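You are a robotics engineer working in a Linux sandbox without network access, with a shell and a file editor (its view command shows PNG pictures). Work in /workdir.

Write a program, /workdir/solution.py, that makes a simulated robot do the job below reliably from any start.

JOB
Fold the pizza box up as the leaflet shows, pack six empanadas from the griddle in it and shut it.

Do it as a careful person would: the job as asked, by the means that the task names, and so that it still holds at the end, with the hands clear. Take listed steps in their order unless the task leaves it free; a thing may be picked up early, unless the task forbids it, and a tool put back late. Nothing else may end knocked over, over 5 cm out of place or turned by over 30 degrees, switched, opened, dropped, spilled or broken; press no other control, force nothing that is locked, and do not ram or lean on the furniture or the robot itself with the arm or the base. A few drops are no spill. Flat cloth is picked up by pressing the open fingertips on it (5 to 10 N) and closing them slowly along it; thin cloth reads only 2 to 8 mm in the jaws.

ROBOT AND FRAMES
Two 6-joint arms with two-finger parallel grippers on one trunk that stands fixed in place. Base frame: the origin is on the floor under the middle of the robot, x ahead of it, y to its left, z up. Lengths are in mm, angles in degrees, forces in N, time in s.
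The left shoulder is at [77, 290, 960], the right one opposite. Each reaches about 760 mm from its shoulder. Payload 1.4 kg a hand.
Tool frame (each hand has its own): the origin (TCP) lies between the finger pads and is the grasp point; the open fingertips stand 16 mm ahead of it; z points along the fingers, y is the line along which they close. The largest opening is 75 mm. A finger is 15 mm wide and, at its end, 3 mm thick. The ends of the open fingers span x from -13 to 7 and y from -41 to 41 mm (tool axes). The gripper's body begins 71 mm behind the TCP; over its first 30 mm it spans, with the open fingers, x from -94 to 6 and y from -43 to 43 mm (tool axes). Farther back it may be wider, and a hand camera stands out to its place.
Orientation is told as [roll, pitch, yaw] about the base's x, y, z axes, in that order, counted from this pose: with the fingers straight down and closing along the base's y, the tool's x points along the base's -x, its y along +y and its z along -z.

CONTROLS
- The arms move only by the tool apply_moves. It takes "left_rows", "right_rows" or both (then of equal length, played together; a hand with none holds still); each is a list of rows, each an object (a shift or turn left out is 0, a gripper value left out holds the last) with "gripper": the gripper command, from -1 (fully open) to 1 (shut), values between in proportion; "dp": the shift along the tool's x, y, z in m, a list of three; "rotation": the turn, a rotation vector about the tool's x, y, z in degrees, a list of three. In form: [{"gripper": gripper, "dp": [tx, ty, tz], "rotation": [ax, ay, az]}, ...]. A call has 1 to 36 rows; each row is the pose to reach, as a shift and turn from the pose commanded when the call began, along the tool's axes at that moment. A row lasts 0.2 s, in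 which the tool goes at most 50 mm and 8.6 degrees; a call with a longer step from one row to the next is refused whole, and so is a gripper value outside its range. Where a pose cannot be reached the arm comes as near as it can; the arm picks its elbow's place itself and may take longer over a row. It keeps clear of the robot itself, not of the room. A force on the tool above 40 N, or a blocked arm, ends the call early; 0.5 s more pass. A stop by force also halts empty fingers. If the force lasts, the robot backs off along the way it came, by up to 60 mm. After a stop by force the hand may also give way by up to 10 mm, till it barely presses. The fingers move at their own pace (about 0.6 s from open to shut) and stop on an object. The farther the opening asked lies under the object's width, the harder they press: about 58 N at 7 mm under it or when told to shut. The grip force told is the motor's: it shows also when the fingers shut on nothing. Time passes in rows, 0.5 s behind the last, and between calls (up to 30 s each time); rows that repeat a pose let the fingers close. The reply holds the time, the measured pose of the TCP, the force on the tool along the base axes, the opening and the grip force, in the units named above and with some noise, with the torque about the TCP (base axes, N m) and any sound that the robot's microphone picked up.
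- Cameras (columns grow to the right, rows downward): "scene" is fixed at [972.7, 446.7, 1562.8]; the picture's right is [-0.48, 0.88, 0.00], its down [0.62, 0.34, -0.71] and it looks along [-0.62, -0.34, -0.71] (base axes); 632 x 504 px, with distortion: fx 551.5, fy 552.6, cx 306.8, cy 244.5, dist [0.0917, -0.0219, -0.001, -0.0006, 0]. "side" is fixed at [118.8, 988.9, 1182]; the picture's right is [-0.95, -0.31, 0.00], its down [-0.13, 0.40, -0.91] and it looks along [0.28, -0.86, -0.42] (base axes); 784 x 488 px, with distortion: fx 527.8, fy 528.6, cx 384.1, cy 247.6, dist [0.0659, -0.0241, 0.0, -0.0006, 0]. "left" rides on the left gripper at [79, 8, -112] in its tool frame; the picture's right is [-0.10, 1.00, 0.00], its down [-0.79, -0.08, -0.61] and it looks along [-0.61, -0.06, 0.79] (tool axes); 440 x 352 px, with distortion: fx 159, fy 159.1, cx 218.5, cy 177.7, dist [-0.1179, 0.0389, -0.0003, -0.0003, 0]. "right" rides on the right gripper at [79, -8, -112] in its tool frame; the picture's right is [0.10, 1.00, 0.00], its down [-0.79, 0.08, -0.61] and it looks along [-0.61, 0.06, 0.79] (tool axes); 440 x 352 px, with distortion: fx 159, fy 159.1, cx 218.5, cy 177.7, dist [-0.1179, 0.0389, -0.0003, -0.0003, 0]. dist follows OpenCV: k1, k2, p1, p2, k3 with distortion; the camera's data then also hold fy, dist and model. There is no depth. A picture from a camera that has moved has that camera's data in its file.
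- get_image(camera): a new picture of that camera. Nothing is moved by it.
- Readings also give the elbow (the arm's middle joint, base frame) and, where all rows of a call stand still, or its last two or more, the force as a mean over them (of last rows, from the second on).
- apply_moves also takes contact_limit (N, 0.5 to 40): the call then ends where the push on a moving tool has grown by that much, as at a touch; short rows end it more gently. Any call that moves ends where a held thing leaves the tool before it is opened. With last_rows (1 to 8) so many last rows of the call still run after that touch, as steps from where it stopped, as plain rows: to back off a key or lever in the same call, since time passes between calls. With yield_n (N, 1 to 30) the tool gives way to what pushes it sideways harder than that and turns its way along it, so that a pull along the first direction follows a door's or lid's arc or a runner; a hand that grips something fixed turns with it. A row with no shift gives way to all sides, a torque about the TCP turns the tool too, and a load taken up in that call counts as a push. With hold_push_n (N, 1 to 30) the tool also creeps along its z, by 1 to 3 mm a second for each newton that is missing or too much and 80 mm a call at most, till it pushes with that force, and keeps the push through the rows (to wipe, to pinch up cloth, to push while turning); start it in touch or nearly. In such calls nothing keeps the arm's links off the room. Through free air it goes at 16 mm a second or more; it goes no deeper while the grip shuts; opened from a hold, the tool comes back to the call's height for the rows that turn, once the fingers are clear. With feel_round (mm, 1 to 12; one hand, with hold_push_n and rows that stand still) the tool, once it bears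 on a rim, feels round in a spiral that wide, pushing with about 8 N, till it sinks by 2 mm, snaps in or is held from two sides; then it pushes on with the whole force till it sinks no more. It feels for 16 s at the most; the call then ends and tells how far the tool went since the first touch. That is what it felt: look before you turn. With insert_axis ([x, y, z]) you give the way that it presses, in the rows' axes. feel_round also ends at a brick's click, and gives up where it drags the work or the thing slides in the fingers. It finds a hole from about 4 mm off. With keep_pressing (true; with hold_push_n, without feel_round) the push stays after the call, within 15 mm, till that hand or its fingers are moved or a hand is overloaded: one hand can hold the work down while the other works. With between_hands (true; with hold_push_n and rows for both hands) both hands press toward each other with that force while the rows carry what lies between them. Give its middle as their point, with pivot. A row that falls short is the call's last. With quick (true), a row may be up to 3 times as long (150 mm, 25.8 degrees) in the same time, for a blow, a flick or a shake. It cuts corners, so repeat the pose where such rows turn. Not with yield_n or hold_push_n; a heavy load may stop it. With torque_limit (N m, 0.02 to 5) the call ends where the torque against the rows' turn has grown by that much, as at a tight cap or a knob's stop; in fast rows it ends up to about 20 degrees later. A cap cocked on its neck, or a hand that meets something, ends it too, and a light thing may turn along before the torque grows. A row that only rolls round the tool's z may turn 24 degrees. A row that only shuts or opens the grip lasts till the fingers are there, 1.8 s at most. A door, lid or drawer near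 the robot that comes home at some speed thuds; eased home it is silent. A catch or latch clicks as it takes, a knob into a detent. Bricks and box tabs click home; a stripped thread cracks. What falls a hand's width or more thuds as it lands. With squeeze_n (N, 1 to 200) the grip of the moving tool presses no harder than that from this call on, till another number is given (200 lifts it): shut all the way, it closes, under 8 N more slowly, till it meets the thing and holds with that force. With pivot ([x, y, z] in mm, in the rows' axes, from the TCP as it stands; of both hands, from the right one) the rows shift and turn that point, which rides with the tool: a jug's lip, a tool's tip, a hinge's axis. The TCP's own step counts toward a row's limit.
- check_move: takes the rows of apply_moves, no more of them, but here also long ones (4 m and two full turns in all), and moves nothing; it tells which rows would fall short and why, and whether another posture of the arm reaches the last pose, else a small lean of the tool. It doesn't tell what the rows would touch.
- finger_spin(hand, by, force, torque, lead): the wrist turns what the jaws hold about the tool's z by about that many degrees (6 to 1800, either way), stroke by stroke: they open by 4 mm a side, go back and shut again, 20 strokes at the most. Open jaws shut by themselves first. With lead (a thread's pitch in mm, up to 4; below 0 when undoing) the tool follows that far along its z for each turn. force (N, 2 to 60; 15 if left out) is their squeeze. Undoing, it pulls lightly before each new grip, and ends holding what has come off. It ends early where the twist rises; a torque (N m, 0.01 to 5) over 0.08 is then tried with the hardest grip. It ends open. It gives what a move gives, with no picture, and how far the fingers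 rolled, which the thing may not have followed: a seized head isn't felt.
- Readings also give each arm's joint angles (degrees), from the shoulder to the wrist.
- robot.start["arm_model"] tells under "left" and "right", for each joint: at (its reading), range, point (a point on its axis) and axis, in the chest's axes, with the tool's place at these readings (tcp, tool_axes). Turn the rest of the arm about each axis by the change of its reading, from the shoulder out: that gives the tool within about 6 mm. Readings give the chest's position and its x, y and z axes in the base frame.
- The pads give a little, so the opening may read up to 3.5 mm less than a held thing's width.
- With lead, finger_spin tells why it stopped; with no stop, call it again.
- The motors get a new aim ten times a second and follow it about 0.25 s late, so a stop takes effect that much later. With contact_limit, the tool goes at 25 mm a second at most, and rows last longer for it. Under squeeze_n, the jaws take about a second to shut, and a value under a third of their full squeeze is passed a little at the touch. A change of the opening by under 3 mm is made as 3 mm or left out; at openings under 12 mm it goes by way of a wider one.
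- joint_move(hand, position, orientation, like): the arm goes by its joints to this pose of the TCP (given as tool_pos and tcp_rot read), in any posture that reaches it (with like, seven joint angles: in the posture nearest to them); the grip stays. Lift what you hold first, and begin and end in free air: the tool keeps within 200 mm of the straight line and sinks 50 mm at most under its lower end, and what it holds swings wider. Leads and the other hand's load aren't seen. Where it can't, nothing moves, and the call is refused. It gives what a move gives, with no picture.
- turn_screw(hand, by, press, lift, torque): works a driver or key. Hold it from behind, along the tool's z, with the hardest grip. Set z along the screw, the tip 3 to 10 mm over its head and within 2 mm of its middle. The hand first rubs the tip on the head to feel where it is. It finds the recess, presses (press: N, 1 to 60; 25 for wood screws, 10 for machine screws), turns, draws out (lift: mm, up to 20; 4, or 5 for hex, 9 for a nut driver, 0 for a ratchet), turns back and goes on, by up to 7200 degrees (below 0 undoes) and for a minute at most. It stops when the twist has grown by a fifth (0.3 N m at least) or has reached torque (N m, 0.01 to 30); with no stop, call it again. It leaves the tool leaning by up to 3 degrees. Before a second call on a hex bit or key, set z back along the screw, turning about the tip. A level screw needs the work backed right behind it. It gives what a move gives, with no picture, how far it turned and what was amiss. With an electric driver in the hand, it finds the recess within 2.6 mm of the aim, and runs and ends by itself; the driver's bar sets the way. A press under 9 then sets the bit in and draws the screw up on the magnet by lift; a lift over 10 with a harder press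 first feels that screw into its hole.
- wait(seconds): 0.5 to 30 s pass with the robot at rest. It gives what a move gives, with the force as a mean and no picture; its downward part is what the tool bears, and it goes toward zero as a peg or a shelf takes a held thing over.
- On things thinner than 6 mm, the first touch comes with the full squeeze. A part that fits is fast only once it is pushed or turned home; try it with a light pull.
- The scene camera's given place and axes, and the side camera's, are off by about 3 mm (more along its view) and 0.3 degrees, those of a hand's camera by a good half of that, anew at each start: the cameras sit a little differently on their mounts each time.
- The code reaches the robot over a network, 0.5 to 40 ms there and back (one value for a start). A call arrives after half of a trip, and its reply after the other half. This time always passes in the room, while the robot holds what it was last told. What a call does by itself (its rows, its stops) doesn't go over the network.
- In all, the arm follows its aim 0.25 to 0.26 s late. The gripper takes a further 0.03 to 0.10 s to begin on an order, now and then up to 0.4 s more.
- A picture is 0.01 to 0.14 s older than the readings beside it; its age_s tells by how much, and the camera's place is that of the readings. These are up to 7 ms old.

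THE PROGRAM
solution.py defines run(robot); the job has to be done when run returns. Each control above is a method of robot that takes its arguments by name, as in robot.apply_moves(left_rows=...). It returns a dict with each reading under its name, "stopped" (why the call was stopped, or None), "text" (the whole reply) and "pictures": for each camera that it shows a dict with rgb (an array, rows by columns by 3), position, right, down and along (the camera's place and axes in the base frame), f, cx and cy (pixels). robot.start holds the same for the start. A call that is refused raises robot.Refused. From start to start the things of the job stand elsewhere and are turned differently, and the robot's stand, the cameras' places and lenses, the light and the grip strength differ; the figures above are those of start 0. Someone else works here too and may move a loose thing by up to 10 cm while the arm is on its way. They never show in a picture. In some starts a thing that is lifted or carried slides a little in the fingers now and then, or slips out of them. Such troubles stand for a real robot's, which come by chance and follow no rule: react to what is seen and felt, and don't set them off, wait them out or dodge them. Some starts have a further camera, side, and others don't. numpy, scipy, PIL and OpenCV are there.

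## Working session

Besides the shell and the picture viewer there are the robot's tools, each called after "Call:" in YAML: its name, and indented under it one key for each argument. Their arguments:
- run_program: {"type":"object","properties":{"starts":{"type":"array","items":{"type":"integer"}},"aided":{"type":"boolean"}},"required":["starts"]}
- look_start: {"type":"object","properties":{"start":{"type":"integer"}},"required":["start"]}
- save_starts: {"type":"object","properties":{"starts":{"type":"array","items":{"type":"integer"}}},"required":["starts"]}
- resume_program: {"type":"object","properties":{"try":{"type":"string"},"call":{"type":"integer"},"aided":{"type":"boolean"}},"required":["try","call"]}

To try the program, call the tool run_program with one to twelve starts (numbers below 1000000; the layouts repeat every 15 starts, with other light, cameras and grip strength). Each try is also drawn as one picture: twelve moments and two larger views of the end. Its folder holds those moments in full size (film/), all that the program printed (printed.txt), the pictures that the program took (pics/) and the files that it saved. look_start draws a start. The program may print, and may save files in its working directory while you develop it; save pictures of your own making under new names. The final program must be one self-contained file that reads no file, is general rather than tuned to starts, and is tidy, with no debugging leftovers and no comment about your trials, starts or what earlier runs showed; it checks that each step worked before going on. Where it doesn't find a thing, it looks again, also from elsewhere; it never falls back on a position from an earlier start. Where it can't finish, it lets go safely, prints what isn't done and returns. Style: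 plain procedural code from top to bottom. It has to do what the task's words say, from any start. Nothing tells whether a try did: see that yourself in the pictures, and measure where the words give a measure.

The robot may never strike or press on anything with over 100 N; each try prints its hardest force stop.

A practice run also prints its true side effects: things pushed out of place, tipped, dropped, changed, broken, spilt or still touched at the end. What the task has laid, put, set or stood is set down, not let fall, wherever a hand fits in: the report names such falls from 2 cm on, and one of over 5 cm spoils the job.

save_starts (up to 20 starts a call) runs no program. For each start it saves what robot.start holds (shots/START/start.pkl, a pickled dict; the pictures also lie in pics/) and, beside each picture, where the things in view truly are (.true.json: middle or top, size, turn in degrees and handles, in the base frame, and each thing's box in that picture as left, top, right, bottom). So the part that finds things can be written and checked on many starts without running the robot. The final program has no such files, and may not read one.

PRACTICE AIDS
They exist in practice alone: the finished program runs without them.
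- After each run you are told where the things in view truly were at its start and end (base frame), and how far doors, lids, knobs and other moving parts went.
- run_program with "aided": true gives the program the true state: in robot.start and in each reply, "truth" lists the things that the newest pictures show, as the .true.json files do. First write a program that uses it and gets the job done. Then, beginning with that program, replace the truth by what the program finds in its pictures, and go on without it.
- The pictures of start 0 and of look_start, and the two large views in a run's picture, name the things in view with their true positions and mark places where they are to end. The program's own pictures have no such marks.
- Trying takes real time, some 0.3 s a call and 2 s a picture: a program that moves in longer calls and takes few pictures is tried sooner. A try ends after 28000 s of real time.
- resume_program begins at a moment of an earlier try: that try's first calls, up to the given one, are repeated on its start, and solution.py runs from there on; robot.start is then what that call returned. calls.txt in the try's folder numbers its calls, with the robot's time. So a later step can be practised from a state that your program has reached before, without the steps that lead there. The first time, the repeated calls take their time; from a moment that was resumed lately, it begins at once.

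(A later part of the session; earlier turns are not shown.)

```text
truly, parts that move: pizza box left front ear turns from 90 (shut) to 0 (open) degrees: -0 at the start, -1.9 to 155.3 on the way, 89.6 at the end; pizza box left side turns from 90 (shut) to 0 (open) degrees: 0 at the start, 0 to 135.6 on the way, 89.4 at the end; pizza box front wall turns from 90 (shut) to 0 (open) degrees: -0 at the start, -0 to 90.6 on the way, 89.4 at the end; pizza box wall top turns from 90 (shut) to 0 (open) degrees: -0 at the start, -0.1 to 91 on the way, 90.7 at the end; pizza box inner wall turns from 90 (shut) to 0 (open) degrees: 0 at the start, 0 to 117.3 on the way, 88.5 at the end; pizza box left back ear turns from 90 (shut) to 0 (open) degrees: 0 at the start, -1.9 to 169.1 on the way, 89.6 at the end; pizza box back wall turns from 90 (shut) to 0 (open) degrees: -0 at the start, -2.9 to 90.5 on the way, 90 at the end; pizza box right side turns from 90 (shut) to 0 (open) degrees: 0 at the start, 0 to 136 on the way, 89.6 at the end

start 69: the program ran to its end; ended at 1094 s after 623 calls; force stops 0; side effects: none; picture: runs/119_start69/film.png
truly, at the start (base frame, mm): pizza box middle [411.0, 106.0, 741.0], turned -20.0 degrees; empanada middle [531.0, -257.0, 757.0], turned 174.0 degrees; pizza box inside top [412.0, 108.0, 743.0], turned -20.0 degrees; empanada middle [634.0, -263.0, 757.0], turned -179.0 degrees; empanada middle [428.0, -252.0, 757.0], turned -178.0 degrees; empanada middle [432.0, -174.0, 757.0], turned 175.0 degrees; empanada middle [535.0, -180.0, 757.0], turned -177.0 degrees; empanada middle [638.0, -185.0, 757.0], turned 172.0 degrees; sponge middle [310.0, -590.0, 836.0], turned 0.0 degrees; pizza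 box left front ear middle [248.0, 31.0, 741.0], turned to -0.0 degrees (shut 90.0, open 0.0); pizza box left side middle [292.0, 151.0, 741.0], turned to 0.0 degrees (shut 90.0, open 0.0); pizza box front wall middle [367.0, -13.0, 741.0], turned to -0.0 degrees (shut 90.0, open 0.0); pizza box wall top middle [357.0, -40.0, 741.0], turned to -0.0 degrees (shut 90.0, open 0.0); kitchen scale middle [70.0, -650.0, 829.0], turned 180.0 degrees; pizza box inner wall middle [347.0, -67.0, 741.0], turned to 0.0 degrees (shut 90.0, open 0.0); pastry ball middle [310.0, -720.0, 836.0], turned 83.0 degrees
truly, at the end (base frame, mm): pizza box middle [387.0, 54.0, 741.0], turned 4.0 degrees; empanada middle [344.0, 1.0, 756.0], turned -176.0 degrees; pizza box inside top [387.0, 56.0, 743.0], turned 4.0 degrees; empanada middle [344.0, 52.0, 756.0], turned -175.0 degrees; empanada middle [341.0, 106.0, 756.0], turned -176.0 degrees; empanada middle [438.0, 11.0, 756.0], turned -175.0 degrees; empanada middle [435.0, 62.0, 756.0], turned -174.0 degrees; empanada middle [432.0, 115.0, 756.0], turned -176.0 degrees; sponge middle [310.0, -590.0, 836.0], turned 0.0 degrees; pastry ball middle [310.0, -720.0, 836.0], turned 83.0 degrees; kitchen scale middle [70.0, -650.0, 829.0], turned 180.0 degrees; pastry ball middle [380.0, -720.0, 836.0], turned 41.0 degrees; pestle middle [190.0, -800.0, 890.0], turned 0.0 degrees; pizza box left back ear middle [308.0, 148.0, 767.0], turned to 89.6 degrees (shut 90.0, open 0.0); pizza box back wall middle [380.0, 156.0, 767.0], turned to 90.0 degrees (shut 90.0, open 0.0); pizza box right back ear middle [453.0, 157.0, 767.0], turned to 90.0 degrees (shut 90.0, open 0.0)
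truly, parts that move: pizza box left front ear turns from 90 (shut) to 0 (open) degrees: -0 at the start, -3.5 to 157.2 on the way, 89.6 at the end; pizza box left side turns from 90 (shut) to 0 (open) degrees: 0 at the start, 0 to 137.1 on the way, 89.4 at the end; pizza box front wall turns from 90 (shut) to 0 (open) degrees: -0 at the start, -0.1 to 90.5 on the way, 89.4 at the end; pizza box wall top turns from 90 (shut) to 0 (open) degrees: -0 at the start, -0 to 87.4 on the way, 87.2 at the end; pizza box inner wall turns from 90 (shut) to 0 (open) degrees: 0 at the start, 0 to 116.6 on the way, 91.9 at the end; pizza box right side turns from 90 (shut) to 0 (open) degrees: 0 at the start, 0 to 136.7 on the way, 90 at the end; pizza box back wall turns from 90 (shut) to 0 (open) degrees: -0 at the start, -2.9 to 90.5 on the way, 90 at the end; pizza box right back ear turns from 90 (shut) to 0 (open) degrees: 0 at the start, -3.3 to 167.7 on the way, 90 at the end

start 70: the program ran to its end; ended at 1088 s after 624 calls; force stops 0; side effects: none; picture: runs/119_start70/film.png
truly, at the start (base frame, mm): pizza box middle [428.0, 163.0, 741.0], turned -3.0 degrees; empanada middle [453.0, -306.0, 757.0], turned -1.0 degrees; pizza box inside top [428.0, 165.0, 743.0], turned -3.0 degrees; empanada middle [448.0, -228.0, 757.0], turned 8.0 degrees; empanada middle [551.0, -221.0, 757.0], turned 1.0 degrees; empanada middle [659.0, -293.0, 757.0], turned 2.0 degrees; empanada middle [556.0, -299.0, 757.0], turned 10.0 degrees; empanada middle [654.0, -215.0, 757.0], turned 9.0 degrees; sponge middle [310.0, -590.0, 836.0], turned 0.0 degrees; pizza box left front ear middle [296.0, 42.0, 741.0], turned to -0.0 degrees (shut 90.0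, open 0.0); kitchen scale middle [70.0, -650.0, 829.0], turned 180.0 degrees; pizza box wall top middle [421.0, 7.0, 741.0], turned to -0.0 degrees (shut 90.0, open 0.0); pizza box left side middle [301.0, 169.0, 741.0], turned to 0.0 degrees (shut 90.0, open 0.0); pizza box front wall middle [422.0, 36.0, 741.0], turned to -0.0 degrees (shut 90.0, open 0.0); pizza box inner wall middle [420.0, -21.0, 741.0], turned to 0.0 degrees (shut 90.0, open 0.0); pastry ball middle [310.0, -720.0, 836.0], turned 83.0 degrees
truly, at the end (base frame, mm): pizza box middle [385.0, 50.0, 741.0], turned 3.0 degrees; empanada middle [346.0, -4.0, 756.0], turned 7.0 degrees; pizza box inside top [385.0, 52.0, 743.0], turned 3.0 degrees; empanada middle [343.0, 47.0, 756.0], turned 6.0 degrees; empanada middle [340.0, 99.0, 756.0], turned 4.0 degrees; empanada middle [435.0, 4.0, 756.0], turned 5.0 degrees; empanada middle [431.0, 55.0, 756.0], turned 7.0 degrees; empanada middle [429.0, 107.0, 756.0], turned 5.0 degrees; sponge middle [310.0, -590.0, 836.0], turned 0.0 degrees; pastry ball middle [310.0, -720.0, 836.0], turned 83.0 degrees; kitchen scale middle [70.0, -650.0, 829.0], turned 180.0 degrees; pastry ball middle [380.0, -720.0, 836.0], turned 41.0 degrees; pestle middle [190.0, -800.0, 890.0], turned 0.0 degrees; pizza box left back ear middle [307.0, 145.0, 767.0], turned to 89.7 degrees (shut 90.0, open 0.0); pizza box back wall middle [380.0, 153.0, 767.0], turned to 87.6 degrees (shut 90.0, open 0.0); pizza box right back ear middle [453.0, 152.0, 767.0], turned to 89.5 degrees (shut 90.0, open 0.0)
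truly, parts that move: pizza box left front ear turns from 90 (shut) to 0 (open) degrees: -0 at the start, -3.8 to 152.6 on the way, 89.6 at the end; pizza box wall top turns from 90 (shut) to 0 (open) degrees: -0 at the start, -0 to 82.2 on the way, 82 at the end; pizza box left side turns from 90 (shut) to 0 (open) degrees: 0 at the start, 0 to 137.1 on the way, 89.6 at the end; pizza box front wall turns from 90 (shut) to 0 (open) degrees: -0 at the start, -0 to 90.6 on the way, 89.5 at the end; pizza box inner wall turns from 90 (shut) to 0 (open) degrees: 0 at the start, 0 to 117.8 on the way, 97.1 at the end; pizza box back wall turns from 90 (shut) to 0 (open) degrees: -0 at the start, -3 to 90.6 on the way, 87.6 at the end; pizza box right side turns from 90 (shut) to 0 (open) degrees: 0 at the start, 0 to 136.2 on the way, 89.7 at the end; pizza box left back ear turns from 90 (shut) to 0 (open) degrees: 0 at the start, -3.9 to 166.4 on the way, 89.7 at the end

start 72: the program ran to its end; ended at 1108 s after 626 calls; force stops 1, the hardest at 40 N; side effects: none; picture: runs/119_start72/film.png
truly, at the start (base frame, mm): pizza box middle [374.0, 173.0, 741.0], turned -11.0 degrees; empanada middle [382.0, -110.0, 757.0], turned -2.0 degrees; pizza box inside top [375.0, 175.0, 743.0], turned -11.0 degrees; empanada middle [279.0, -112.0, 757.0], turned 5.0 degrees; empanada middle [486.0, -187.0, 757.0], turned -1.0 degrees; empanada middle [485.0, -109.0, 757.0], turned 6.0 degrees; empanada middle [280.0, -190.0, 757.0], turned -4.0 degrees; empanada middle [383.0, -188.0, 757.0], turned 7.0 degrees; pizza box front wall middle [350.0, 48.0, 741.0], turned to -0.0 degrees (shut 90.0, open 0.0); griddle middle [382.0, -151.0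, 745.0], turned -89.0 degrees; pizza box left side middle [249.0, 197.0, 741.0], turned to 0.0 degrees (shut 90.0, open 0.0); pizza box left front ear middle [225.0, 72.0, 741.0], turned to -0.0 degrees (shut 90.0, open 0.0); pizza box wall top middle [345.0, 20.0, 741.0], turned to -0.0 degrees (shut 90.0, open 0.0); pizza box inner wall middle [339.0, -8.0, 741.0], turned to 0.0 degrees (shut 90.0, open 0.0); pizza box right side middle [499.0, 149.0, 741.0], turned to 0.0 degrees (shut 90.0, open 0.0); pizza box right front ear middle [475.0, 24.0, 741.0], turned to -0.0 degrees (shut 90.0, open 0.0)
truly, at the end (base frame, mm): pizza box middle [389.0, 55.0, 741.0], turned 3.0 degrees; empanada middle [350.0, 3.0, 756.0], turned 6.0 degrees; pizza box inside top [389.0, 57.0, 743.0], turned 3.0 degrees; empanada middle [345.0, 54.0, 756.0], turned 4.0 degrees; empanada middle [343.0, 106.0, 756.0], turned 5.0 degrees; empanada middle [440.0, 11.0, 756.0], turned 4.0 degrees; empanada middle [432.0, 59.0, 756.0], turned 6.0 degrees; empanada middle [432.0, 112.0, 756.0], turned 5.0 degrees; sponge middle [260.0, -540.0, 836.0], turned 0.0 degrees; pastry ball middle [260.0, -670.0, 836.0], turned 83.0 degrees; pastry ball middle [330.0, -670.0, 836.0], turned 41.0 degrees; kitchen scale middle [20.0, -600.0, 829.0], turned 180.0 degrees; kitchen scale tare button middle [-35.0, -514.0, 839.0], slid to -0.0 (shut 0.0, open 2.0); pestle middle [140.0, -750.0, 890.0], turned 0.0 degrees; pizza box left back ear middle [310.0, 149.0, 767.0], turned to 89.7 degrees (shut 90.0, open 0.0); pizza box back wall middle [383.0, 158.0, 767.0], turned to 88.4 degrees (shut 90.0, open 0.0)
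truly, parts that move: pizza box front wall turns from 90 (shut) to 0 (open) degrees: -0 at the start, -0 to 90.5 on the way, 89.4 at the end; pizza box left side turns from 90 (shut) to 0 (open) degrees: 0 at the start, 0 to 136.4 on the way, 89.5 at the end; pizza box left front ear turns from 90 (shut) to 0 (open) degrees: -0 at the start, -3.3 to 155.7 on the way, 89.6 at the end; pizza box wall top turns from 90 (shut) to 0 (open) degrees: -0 at the start, -0 to 87.3 on the way, 87.1 at the end; pizza box inner wall turns from 90 (shut) to 0 (open) degrees: 0 at the start, 0 to 113.3 on the way, 92 at the end; pizza box right side turns from 90 (shut) to 0 (open) degrees: 0 at the start, 0 to 135.8 on the way, 89.5 at the end; pizza box right front ear turns from 90 (shut) to 0 (open) degrees: -0 at the start, -2 to 155.4 on the way, 89.6 at the end; pizza box back wall turns from 90 (shut) to 0 (open) degrees: -0 at the start, -2.9 to 90.5 on the way, 88.4 at the end

start 73: the program ran to its end; ended at 1181 s after 662 calls; force stops 0; side effects: none; picture: runs/119_start73/film.png
truly, at the start (base frame, mm): pizza box middle [534.0, 131.0, 741.0], turned 20.0 degrees; empanada middle [402.0, -288.0, 757.0], turned -3.0 degrees; pizza box inside top [533.0, 133.0, 743.0], turned 20.0 degrees; empanada middle [505.0, -285.0, 757.0], turned 7.0 degrees; empanada middle [503.0, -207.0, 757.0], turned -2.0 degrees; empanada middle [606.0, -205.0, 757.0], turned 6.0 degrees; empanada middle [608.0, -283.0, 757.0], turned -1.0 degrees; empanada middle [400.0, -210.0, 757.0], turned 6.0 degrees; pizza box left side middle [414.0, 87.0, 741.0], turned to 0.0 degrees (shut 90.0, open 0.0); pizza box left front ear middle [459.0, -33.0, 741.0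], turned to -0.0 degrees (shut 90.0, open 0.0); pizza box left back ear middle [370.0, 205.0, 741.0], turned to 0.0 degrees (shut 90.0, open 0.0); griddle middle [504.0, -248.0, 745.0], turned -88.0 degrees; pizza box front wall middle [578.0, 12.0, 741.0], turned to -0.0 degrees (shut 90.0, open 0.0); pizza box left lid wing middle [336.0, 327.0, 741.0], turned to 0.0 degrees (shut 90.0, open 0.0); pizza box back wall middle [489.0, 250.0, 741.0], turned to -0.0 degrees (shut 90.0, open 0.0); pizza box wall top middle [588.0, -15.0, 741.0], turned to -0.0 degrees (shut 90.0, open 0.0)
truly, at the end (base frame, mm): pizza box middle [386.0, 56.0, 741.0], turned 3.0 degrees; empanada middle [342.0, 3.0, 756.0], turned 7.0 degrees; pizza box inside top [386.0, 57.0, 743.0], turned 3.0 degrees; empanada middle [343.0, 55.0, 756.0], turned 6.0 degrees; empanada middle [341.0, 107.0, 756.0], turned 4.0 degrees; empanada middle [438.0, 14.0, 756.0], turned 6.0 degrees; empanada middle [434.0, 64.0, 756.0], turned 7.0 degrees; empanada middle [430.0, 114.0, 756.0], turned 7.0 degrees; sponge middle [360.0, -640.0, 836.0], turned 0.0 degrees; kitchen scale middle [120.0, -700.0, 829.0], turned 180.0 degrees; pastry ball middle [360.0, -770.0, 836.0], turned 83.0 degrees; pizza box left back ear middle [308.0, 150.0, 767.0], turned to 89.6 degrees (shut 90.0, open 0.0); pizza box back wall middle [381.0, 157.0, 767.0], turned to 89.5 degrees (shut 90.0, open 0.0); pastry ball middle [430.0, -770.0, 836.0], turned 41.0 degrees; griddle middle [504.0, -248.0, 745.0], turned -88.0 degrees; pizza box right back ear middle [454.0, 158.0, 767.0], turned to 90.0 degrees (shut 90.0, open 0.0)
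truly, parts that move: pizza box left side turns from 90 (shut) to 0 (open) degrees: 0 at the start, 0 to 136.5 on the way, 89.4 at the end; pizza box left front ear turns from 90 (shut) to 0 (open) degrees: -0 at the start, -3.2 to 156.4 on the way, 89.6 at the end; pizza box left back ear turns from 90 (shut) to 0 (open) degrees: 0 at the start, -3.2 to 167.3 on the way, 89.6 at the end; pizza box front wall turns from 90 (shut) to 0 (open) degrees: -0 at the start, -0.1 to 90.6 on the way, 89.4 at the end; pizza box left lid wing turns from 90 (shut) to 0 (open) degrees: 0 at the start, 0 to 157.6 on the way, 92 at the end; pizza box back wall turns from 90 (shut) to 0 (open) degrees: -0 at the start, -2.9 to 90.5 on the way, 89.5 at the end; pizza box wall top turns from 90 (shut) to 0 (open) degrees: -0 at the start, -0 to 86.4 on the way, 86.3 at the end; pizza box inner wall turns from 90 (shut) to 0 (open) degrees: -0 at the start, -0 to 114.7 on the way, 92.9 at the end

start 74: the program ran to its end; ended at 1152 s after 654 calls; force stops 0; side effects: none; picture: runs/119_start74/film.png
truly, at the start (base frame, mm): pizza box middle [398.0, 209.0, 741.0], turned 14.0 degrees; empanada middle [624.0, -249.0, 757.0], turned -19.0 degrees; pizza box inside top [398.0, 211.0, 743.0], turned 14.0 degrees; empanada middle [549.0, -144.0, 757.0], turned -20.0 degrees; empanada middle [526.0, -219.0, 757.0], turned -11.0 degrees; empanada middle [647.0, -175.0, 757.0], turned -12.0 degrees; empanada middle [428.0, -188.0, 757.0], turned -22.0 degrees; empanada middle [451.0, -114.0, 757.0], turned -13.0 degrees; sponge middle [310.0, -540.0, 836.0], turned 0.0 degrees; pastry ball middle [310.0, -670.0, 836.0], turned 83.0 degrees; pastry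 ball middle [380.0, -670.0, 836.0], turned 41.0 degrees; pizza box left front ear middle [306.0, 55.0, 741.0], turned to -0.0 degrees (shut 90.0, open 0.0); pizza box left side middle [275.0, 178.0, 741.0], turned to 0.0 degrees (shut 90.0, open 0.0); pestle middle [190.0, -750.0, 890.0], turned 0.0 degrees; pizza box front wall middle [429.0, 86.0, 741.0], turned to -0.0 degrees (shut 90.0, open 0.0); pizza box wall top middle [436.0, 58.0, 741.0], turned to -0.0 degrees (shut 90.0, open 0.0)
truly, at the end (base frame, mm): pizza box middle [386.0, 48.0, 741.0], turned 4.0 degrees; empanada middle [342.0, -6.0, 756.0], turned 5.0 degrees; pizza box inside top [385.0, 49.0, 743.0], turned 4.0 degrees; empanada middle [342.0, 43.0, 756.0], turned 4.0 degrees; empanada middle [339.0, 96.0, 756.0], turned 5.0 degrees; empanada middle [434.0, 1.0, 756.0], turned 4.0 degrees; empanada middle [430.0, 50.0, 756.0], turned 6.0 degrees; empanada middle [425.0, 103.0, 756.0], turned 5.0 degrees; sponge middle [310.0, -540.0, 836.0], turned 0.0 degrees; pastry ball middle [310.0, -670.0, 836.0], turned 83.0 degrees; kitchen scale middle [70.0, -600.0, 829.0], turned 180.0 degrees; pastry ball middle [380.0, -670.0, 836.0], turned 41.0 degrees; pestle middle [190.0, -750.0, 890.0], turned 0.0 degrees; pizza box left back ear middle [306.0, 141.0, 767.0], turned to 89.7 degrees (shut 90.0, open 0.0); pizza box back wall middle [379.0, 150.0, 767.0], turned to 87.7 degrees (shut 90.0, open 0.0); pizza box right back ear middle [452.0, 150.0, 767.0], turned to 89.5 degrees (shut 90.0, open 0.0)
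truly, parts that move: pizza box left front ear turns from 90 (shut) to 0 (open) degrees: -0 at the start, -2.7 to 156.1 on the way, 89.6 at the end; pizza box left side turns from 90 (shut) to 0 (open) degrees: 0 at the start, 0 to 136.4 on the way, 89.6 at the end; pizza box front wall turns from 90 (shut) to 0 (open) degrees: -0 at the start, -0 to 90.5 on the way, 89.5 at the end; pizza box wall top turns from 90 (shut) to 0 (open) degrees: -0 at the start, -0 to 85.3 on the way, 85.2 at the end; pizza box inner wall turns from 90 (shut) to 0 (open) degrees: -0 at the start, -0 to 114.8 on the way, 94 at the end; pizza box right side turns from 90 (shut) to 0 (open) degrees: 0 at the start, 0 to 136.2 on the way, 89.6 at the end; pizza box back wall turns from 90 (shut) to 0 (open) degrees: -0 at the start, -2.9 to 90.5 on the way, 87.7 at the end; pizza box right front ear turns from 90 (shut) to 0 (open) degrees: -0 at the start, -2.5 to 152.3 on the way, 89.6 at the end
```

```bash
cd /workdir; ls; ./sm 119 '^!!|END' 220 2>&1 | tail -60
```

```text
__pycache__
build
dev
dry
ed.py
lg
main.py
pics
runs
shots
sm
solution.py
src
start0
#### 119_start60
!! raise_flap stopped in row 5 (left hand): the force on the tool passed its limit at 40 N (the readings are from 
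!! shut_lid the lid does not stay shut
>> END t1199/1617 box 393,42,1 err [-1. -1. -0.] RBE 93(90) WT 88(82) IW 90(97) LW 95(92) 
#### 119_start61
>> END t1165/1507 box 386,54,3 err [ 0.  1. -0.] RBE 94(90) IW 90(93) LW 99(93) LF 90(86) 
#### 119_start62
>> END t1117/1469 box 385,54,3 err [-7.  1. -0.] RBE 96(90) IW 90(93) LF 89(86) 
#### 119_start63
!! crack stopped in row 6 (left hand): the force on the tool passed its limit at 40 N (the readings are from 
!! squeeze stopped in row 17 (left hand): the arm was blocked (hand on something outside); the commanded pose i
!! squeeze stopped in row 17 (left hand): the arm was blocked (hand on something outside); the commanded pose i
>> END t1213/1556 box 386,53,3 err [-2. -4.  0.] RBE 95(90) LF 90(86) 
#### 119_start66
!! squeeze stopped in row 17 (left hand): the arm was blocked (hand on something outside); the commanded pose i
!! squeeze stopped in row 17 (left hand): the arm was blocked (hand on something outside); the commanded pose i
>> END t1156/1503 box 386,56,3 err [-0. -1.  0.] RBE 94(90) WT 86(90) LF 90(86) 
#### 119_start67
!! crack stopped in row 7 (left hand): the arm was blocked (hand on something outside); the commanded pose is
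!! crack stopped in row 7 (left hand): the force on the tool passed its limit at 40 N (the readings are from 
>> END t1210/1559 box 382,68,3 err [-2.  5. -1.] RBE 94(90) LID 90(94) LF 90(86) 
#### 119_start68
>> END t1094/1444 box 386,55,3 err [ 1. -2.  0.] RBE 93(90) WT 87(91) 
#### 119_start69
>> END t1094/1449 box 386,57,4 err [-1.  3. -0.] RBE 94(90) 
#### 119_start70
!! squeeze stopped in row 17 (left hand): the arm was blocked (hand on something outside); the commanded pose i
>> END t1088/1426 box 386,56,2 err [ 1.  6. -1.] LBE 94(90) RBE 94(90) WT 88(82) IW 90(97) LID 90(94) LF 90(86) 
#### 119_start72
!! crack stopped in row 4 (left hand): the force on the tool passed its limit at 40 N (the readings are from 
>> END t1108/1450 box 385,54,3 err [-4. -1. -0.] LID 90(94) LF 90(86) 
#### 119_start73
>> END t1181/1510 box 386,54,2 err [ 0. -2. -1.] RBE 95(90) IW 90(93) LW 96(92) 
#### 119_start74
>> END t1152/1494 box 384,49,3 err [-2.  1. -1.] RBE 95(90) IW 90(94) LW 97(92) LF 90(86) 
```

```bash
cd /workdir; wc -l src/*.py
```

```text
  200 src/a_model.py
  333 src/b_sight.py
  163 src/c_motion.py
  140 src/d_survey.py
  257 src/e_flaps.py
  264 src/f_front.py
   11 src/g_wings.py
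  190 src/h_pack.py
  152 src/i_lid.py
   37 src/z_run.py
 1747 total
```

```bash
cd /workdir; ls runs/119_start60 | head -20; grep -n "== shut_lid" -A60 runs/119_start60/log.txt | grep -v '^\S*\.' | cut -c1-220 | tail -60; tail -5 runs/119_start60/printed.txt
```

```text
calls.txt
film
film.png
log.txt
mark_find_blank.pkl
mark_fold_ears.pkl
mark_fold_front.pkl
mark_fold_lid_flaps.pkl
mark_fold_sides.pkl
mark_pack.pkl
mark_shut_lid.pkl
mark_survey.pkl
mark_to_work_place.pkl
pics
printed.txt
shots.pkl
solution.py
state.pkl
789-590 shut_lid/swing_lid:1626 l[4,45,181] F[5,-4,2] w0/44 LID=24
790-591 shut_lid/swing_lid:1628 l[5,21,126] F[-2,3,-3] w0/45 LID=49
791-592 shut_lid/swing_lid:1629 r[-2,-224,134][-2,-154,160] F[1,0,2] w75/0 BW=90
792-593 shut_lid/swing_lid:1630 l[4,37,96] F[0,1,-5] w0/44 LBE=92 LID=59
799->> look t1026/1367 box 386,57,3 err [-1. -2. -0.] LBE 87(92) WT 88(82) IW 90(97) 
800-== tuck 
802-599 shut_lid/tuck:1658 r[-1,-107,119][-1,-33,118] F[-5,-7,-2] w75/0 LID=66
803-600 shut_lid/tuck:1660 l[0,103,41] F[1,-1,-1] w0/45 box=(387,57,741,3,0) LF=59
804-601 tuck/fold_flap_in:1649 r[-3,-106,96][-3,-33,110] F[-2,-1,-1] w75/0 LID=71 LF=70
805-602 tuck/fold_flap_in:1649 r[-3,-92,89][-4,-18,101] F[6,9,0] w75/0 BW=89 LID=72 LF=94
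806-603 tuck/fold_flap_in:1649 r[-3,-86,84][-3,-12,96] F[5,9,-3] w75/1 BW=86 RBE=90 LBE=89 LID=76 LF=99
807-604 tuck/fold_flap_in:1649 r[-3,-81,81][-3,-8,94] F[3,6,-3] w75/1 RBE=89 LID=78 LF=108
808-605 tuck/fold_flap_in:1649 r[-3,-81,69][-3,-8,85] F[0,2,-4] w75/0 box=(387,58,741,3,0) LID=81 LF=112
809-606 tuck/fold_flap_in:1649 r[-2,-82,62][-3,-9,80] F[0,3,-4] w75/0 BW=87 LID=83
810-607 tuck/fold_flap_in:1649 r[-2,-83,68][-2,-10,81] F[7,9,-6] w75/1 BW=86 LID=82
811-608 shut_lid/tuck:1668 r[-1,-107,117][-1,-32,118] F[4,5,3] w75/0 box=(388,57,741,3,0) BW=90 RBE=90 LBE=90 LID=66 LF=65
812-609 tuck/fold_flap_in:1649 r[-2,-102,95][-2,-28,110] F[-6,-5,-2] w75/1 LID=70 LF=79
813-610 tuck/fold_flap_in:1649 r[-2,-87,89][-2,-13,101] F[4,6,0] w75/1 BW=88 LID=72 LF=101
814-611 tuck/fold_flap_in:1649 r[-2,-81,84][-2,-8,97] F[2,6,-3] w75/0 BW=86 LBE=89 LID=76 LF=108
815-612 tuck/fold_flap_in:1649 r[-2,-81,71][-2,-8,87] F[-1,3,-4] w75/0 RBE=89 LID=80 LF=112
816-613 tuck/fold_flap_in:1649 r[-2,-82,64][-2,-9,82] F[-2,2,-6] w75/1 LID=82
817-614 tuck/fold_flap_in:1649 r[-1,-83,67][-1,-10,80] F[8,12,-7] w75/1 box=(388,58,741,4,0)
818-615 shut_lid/tuck:1668 r[0,-106,118][0,-31,119] F[1,1,2] w75/0 box=(388,57,741,4,0) BW=90 RBE=90 LBE=90 LID=65 LF=66
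819-616 tuck/fold_flap_in:1649 r[-2,-101,94][-1,-28,108] F[-4,-2,0] w75/1 LID=70 LF=81
820-617 tuck/fold_flap_in:1649 r[-2,-84,92][-3,-10,104] F[2,5,-1] w75/0 BW=88 LID=72 LF=104
821-618 tuck/fold_flap_in:1649 r[-2,-79,82][-2,-5,95] F[0,4,-3] w75/1 BW=86 LBE=89 LID=76 LF=112
822-619 tuck/fold_flap_in:1649 r[-2,-78,70][-2,-5,86] F[0,4,-4] w75/0 box=(388,58,741,4,0) RBE=89 LID=80 LF=115
823-620 tuck/fold_flap_in:1649 r[-2,-79,66][-2,-6,83] F[-1,3,-7] w75/1 LID=81 LF=116
824-621 tuck/fold_flap_in:1649 r[-1,-80,70][-1,-6,83] F[4,10,-9] w75/1 box=(389,58,741,4,0) LID=80 LF=117
825-622 shut_lid/tuck:1668 r[-1,-107,117][-1,-32,118] F[3,3,3] w75/0 box=(389,56,741,4,0) BW=90 RBE=90 LBE=90 LID=66 LF=68
826-623 shut_lid/tuck:1669 l[-1,176,149] F[-3,4,0] w0/45 RW=91 LW=91
827-624 shut_lid/tuck:1671 r[-1,-105,214][-1,-30,214] F[3,3,4] w75/0 BW=53 LBE=88 LID=51
829-626 persist/shut_lid:1704 
--
842:== shut_lid 
849->> look t1109/1484 box 387,56,4 err [-2. -0. -0.] RBE 93(90) WT 88(82) IW 90(97) BW 90(50) LID 59(48) LF 56(68) 
852-648 shut_lid/stop_front:1583 r[-1,-109,26] F[4,4,-2] w0/42 box=(389,57,741,4,0)
853-== swing_lid 
855-650 shut_lid/swing_lid:1625 l[22,334,39] F[-1,-5,2] w0/44 
856-651 shut_lid/swing_lid:1626 l[6,40,182] F[6,-5,3] w0/44 LID=58
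857-652 shut_lid/swing_lid:1628 l[22,55,132] F[-4,-7,-10] w0/45 box=(397,47,741,0,0) RW=90 LW=90
858-653 shut_lid/swing_lid:1629 r[1,-223,132][0,-152,158] F[-1,-1,4] w75/0 box=(393,44,741,1,0) BW=78 RBE=95 LBE=110 LID=56 RW=88
859-654 shut_lid/swing_lid:1630 l[15,26,118] F[-5,0,-10] w0/45 BW=80 RBE=96 LBE=108 LID=59 LW=97
873->> look t1140/1542 box 393,42,1 err [-0. -2. -0.] LBE 87(106) WT 88(82) IW 90(97) 
874-== tuck 
876-664 shut_lid/tuck:1658 r[0,-108,117][0,-33,115] F[-7,-8,-2] w75/0 BW=86 LBE=94 LID=72 LW=93
877-665 shut_lid/tuck:1660 l[1,104,41] F[1,-2,-2] w0/45 box=(393,43,741,1,0) BW=90 RBE=92 LID=67
878-666 tuck/fold_flap_in:1649 r[-3,-103,95][-4,-29,110] F[-6,-5,-1] w75/0 LID=70 LF=77
879-667 tuck/fold_flap_in:1649 r[-4,-90,89][-4,-16,102] F[5,9,1] w75/0 BW=89 LID=71 LF=95
880-668 tuck/fold_flap_in:1649 r[-3,-83,82][-3,-10,95] F[4,7,-1] w75/0 BW=86 RBE=89 LBE=91 LID=77 LF=103
881-669 tuck/fold_flap_in:1649 r[-3,-84,72][-3,-10,87] F[1,2,-4] w75/0 box=(394,44,741,1,0) LBE=90 LID=80 LF=105
882-670 tuck/fold_flap_in:1649 r[-2,-85,61][-2,-12,78] F[4,4,-4] w75/0 BW=87 LID=84
883-671 tuck/fold_flap_in:1649 r[-1,-87,61][-2,-13,72] F[9,9,-3] w75/0 LID=86
884-672 shut_lid/tuck:1664 r[-4,-128,60][-4,-53,61] F[-7,-8,-1] w75/0 box=(394,43,741,1,0) BW=90 RBE=90 LID=89 LF=91
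885-673 shut_lid/tuck:1665 r[-9,-145,53][-9,-70,52] F[0,-2,-8] w75/0 LID=92 LF=89
886-674 shut_lid/tuck:1666 
887-675 shut_lid/tuck:1669 l[-2,180,146] F[3,0,3] w0/44 LW=92
888-676 shut_lid/tuck:1671 r[-11,-144,149][-11,-69,149] F[-1,-2,1] w75/0 LF=88
890-678 persist/shut_lid:1704 
902-MARK shut_lid 685
```

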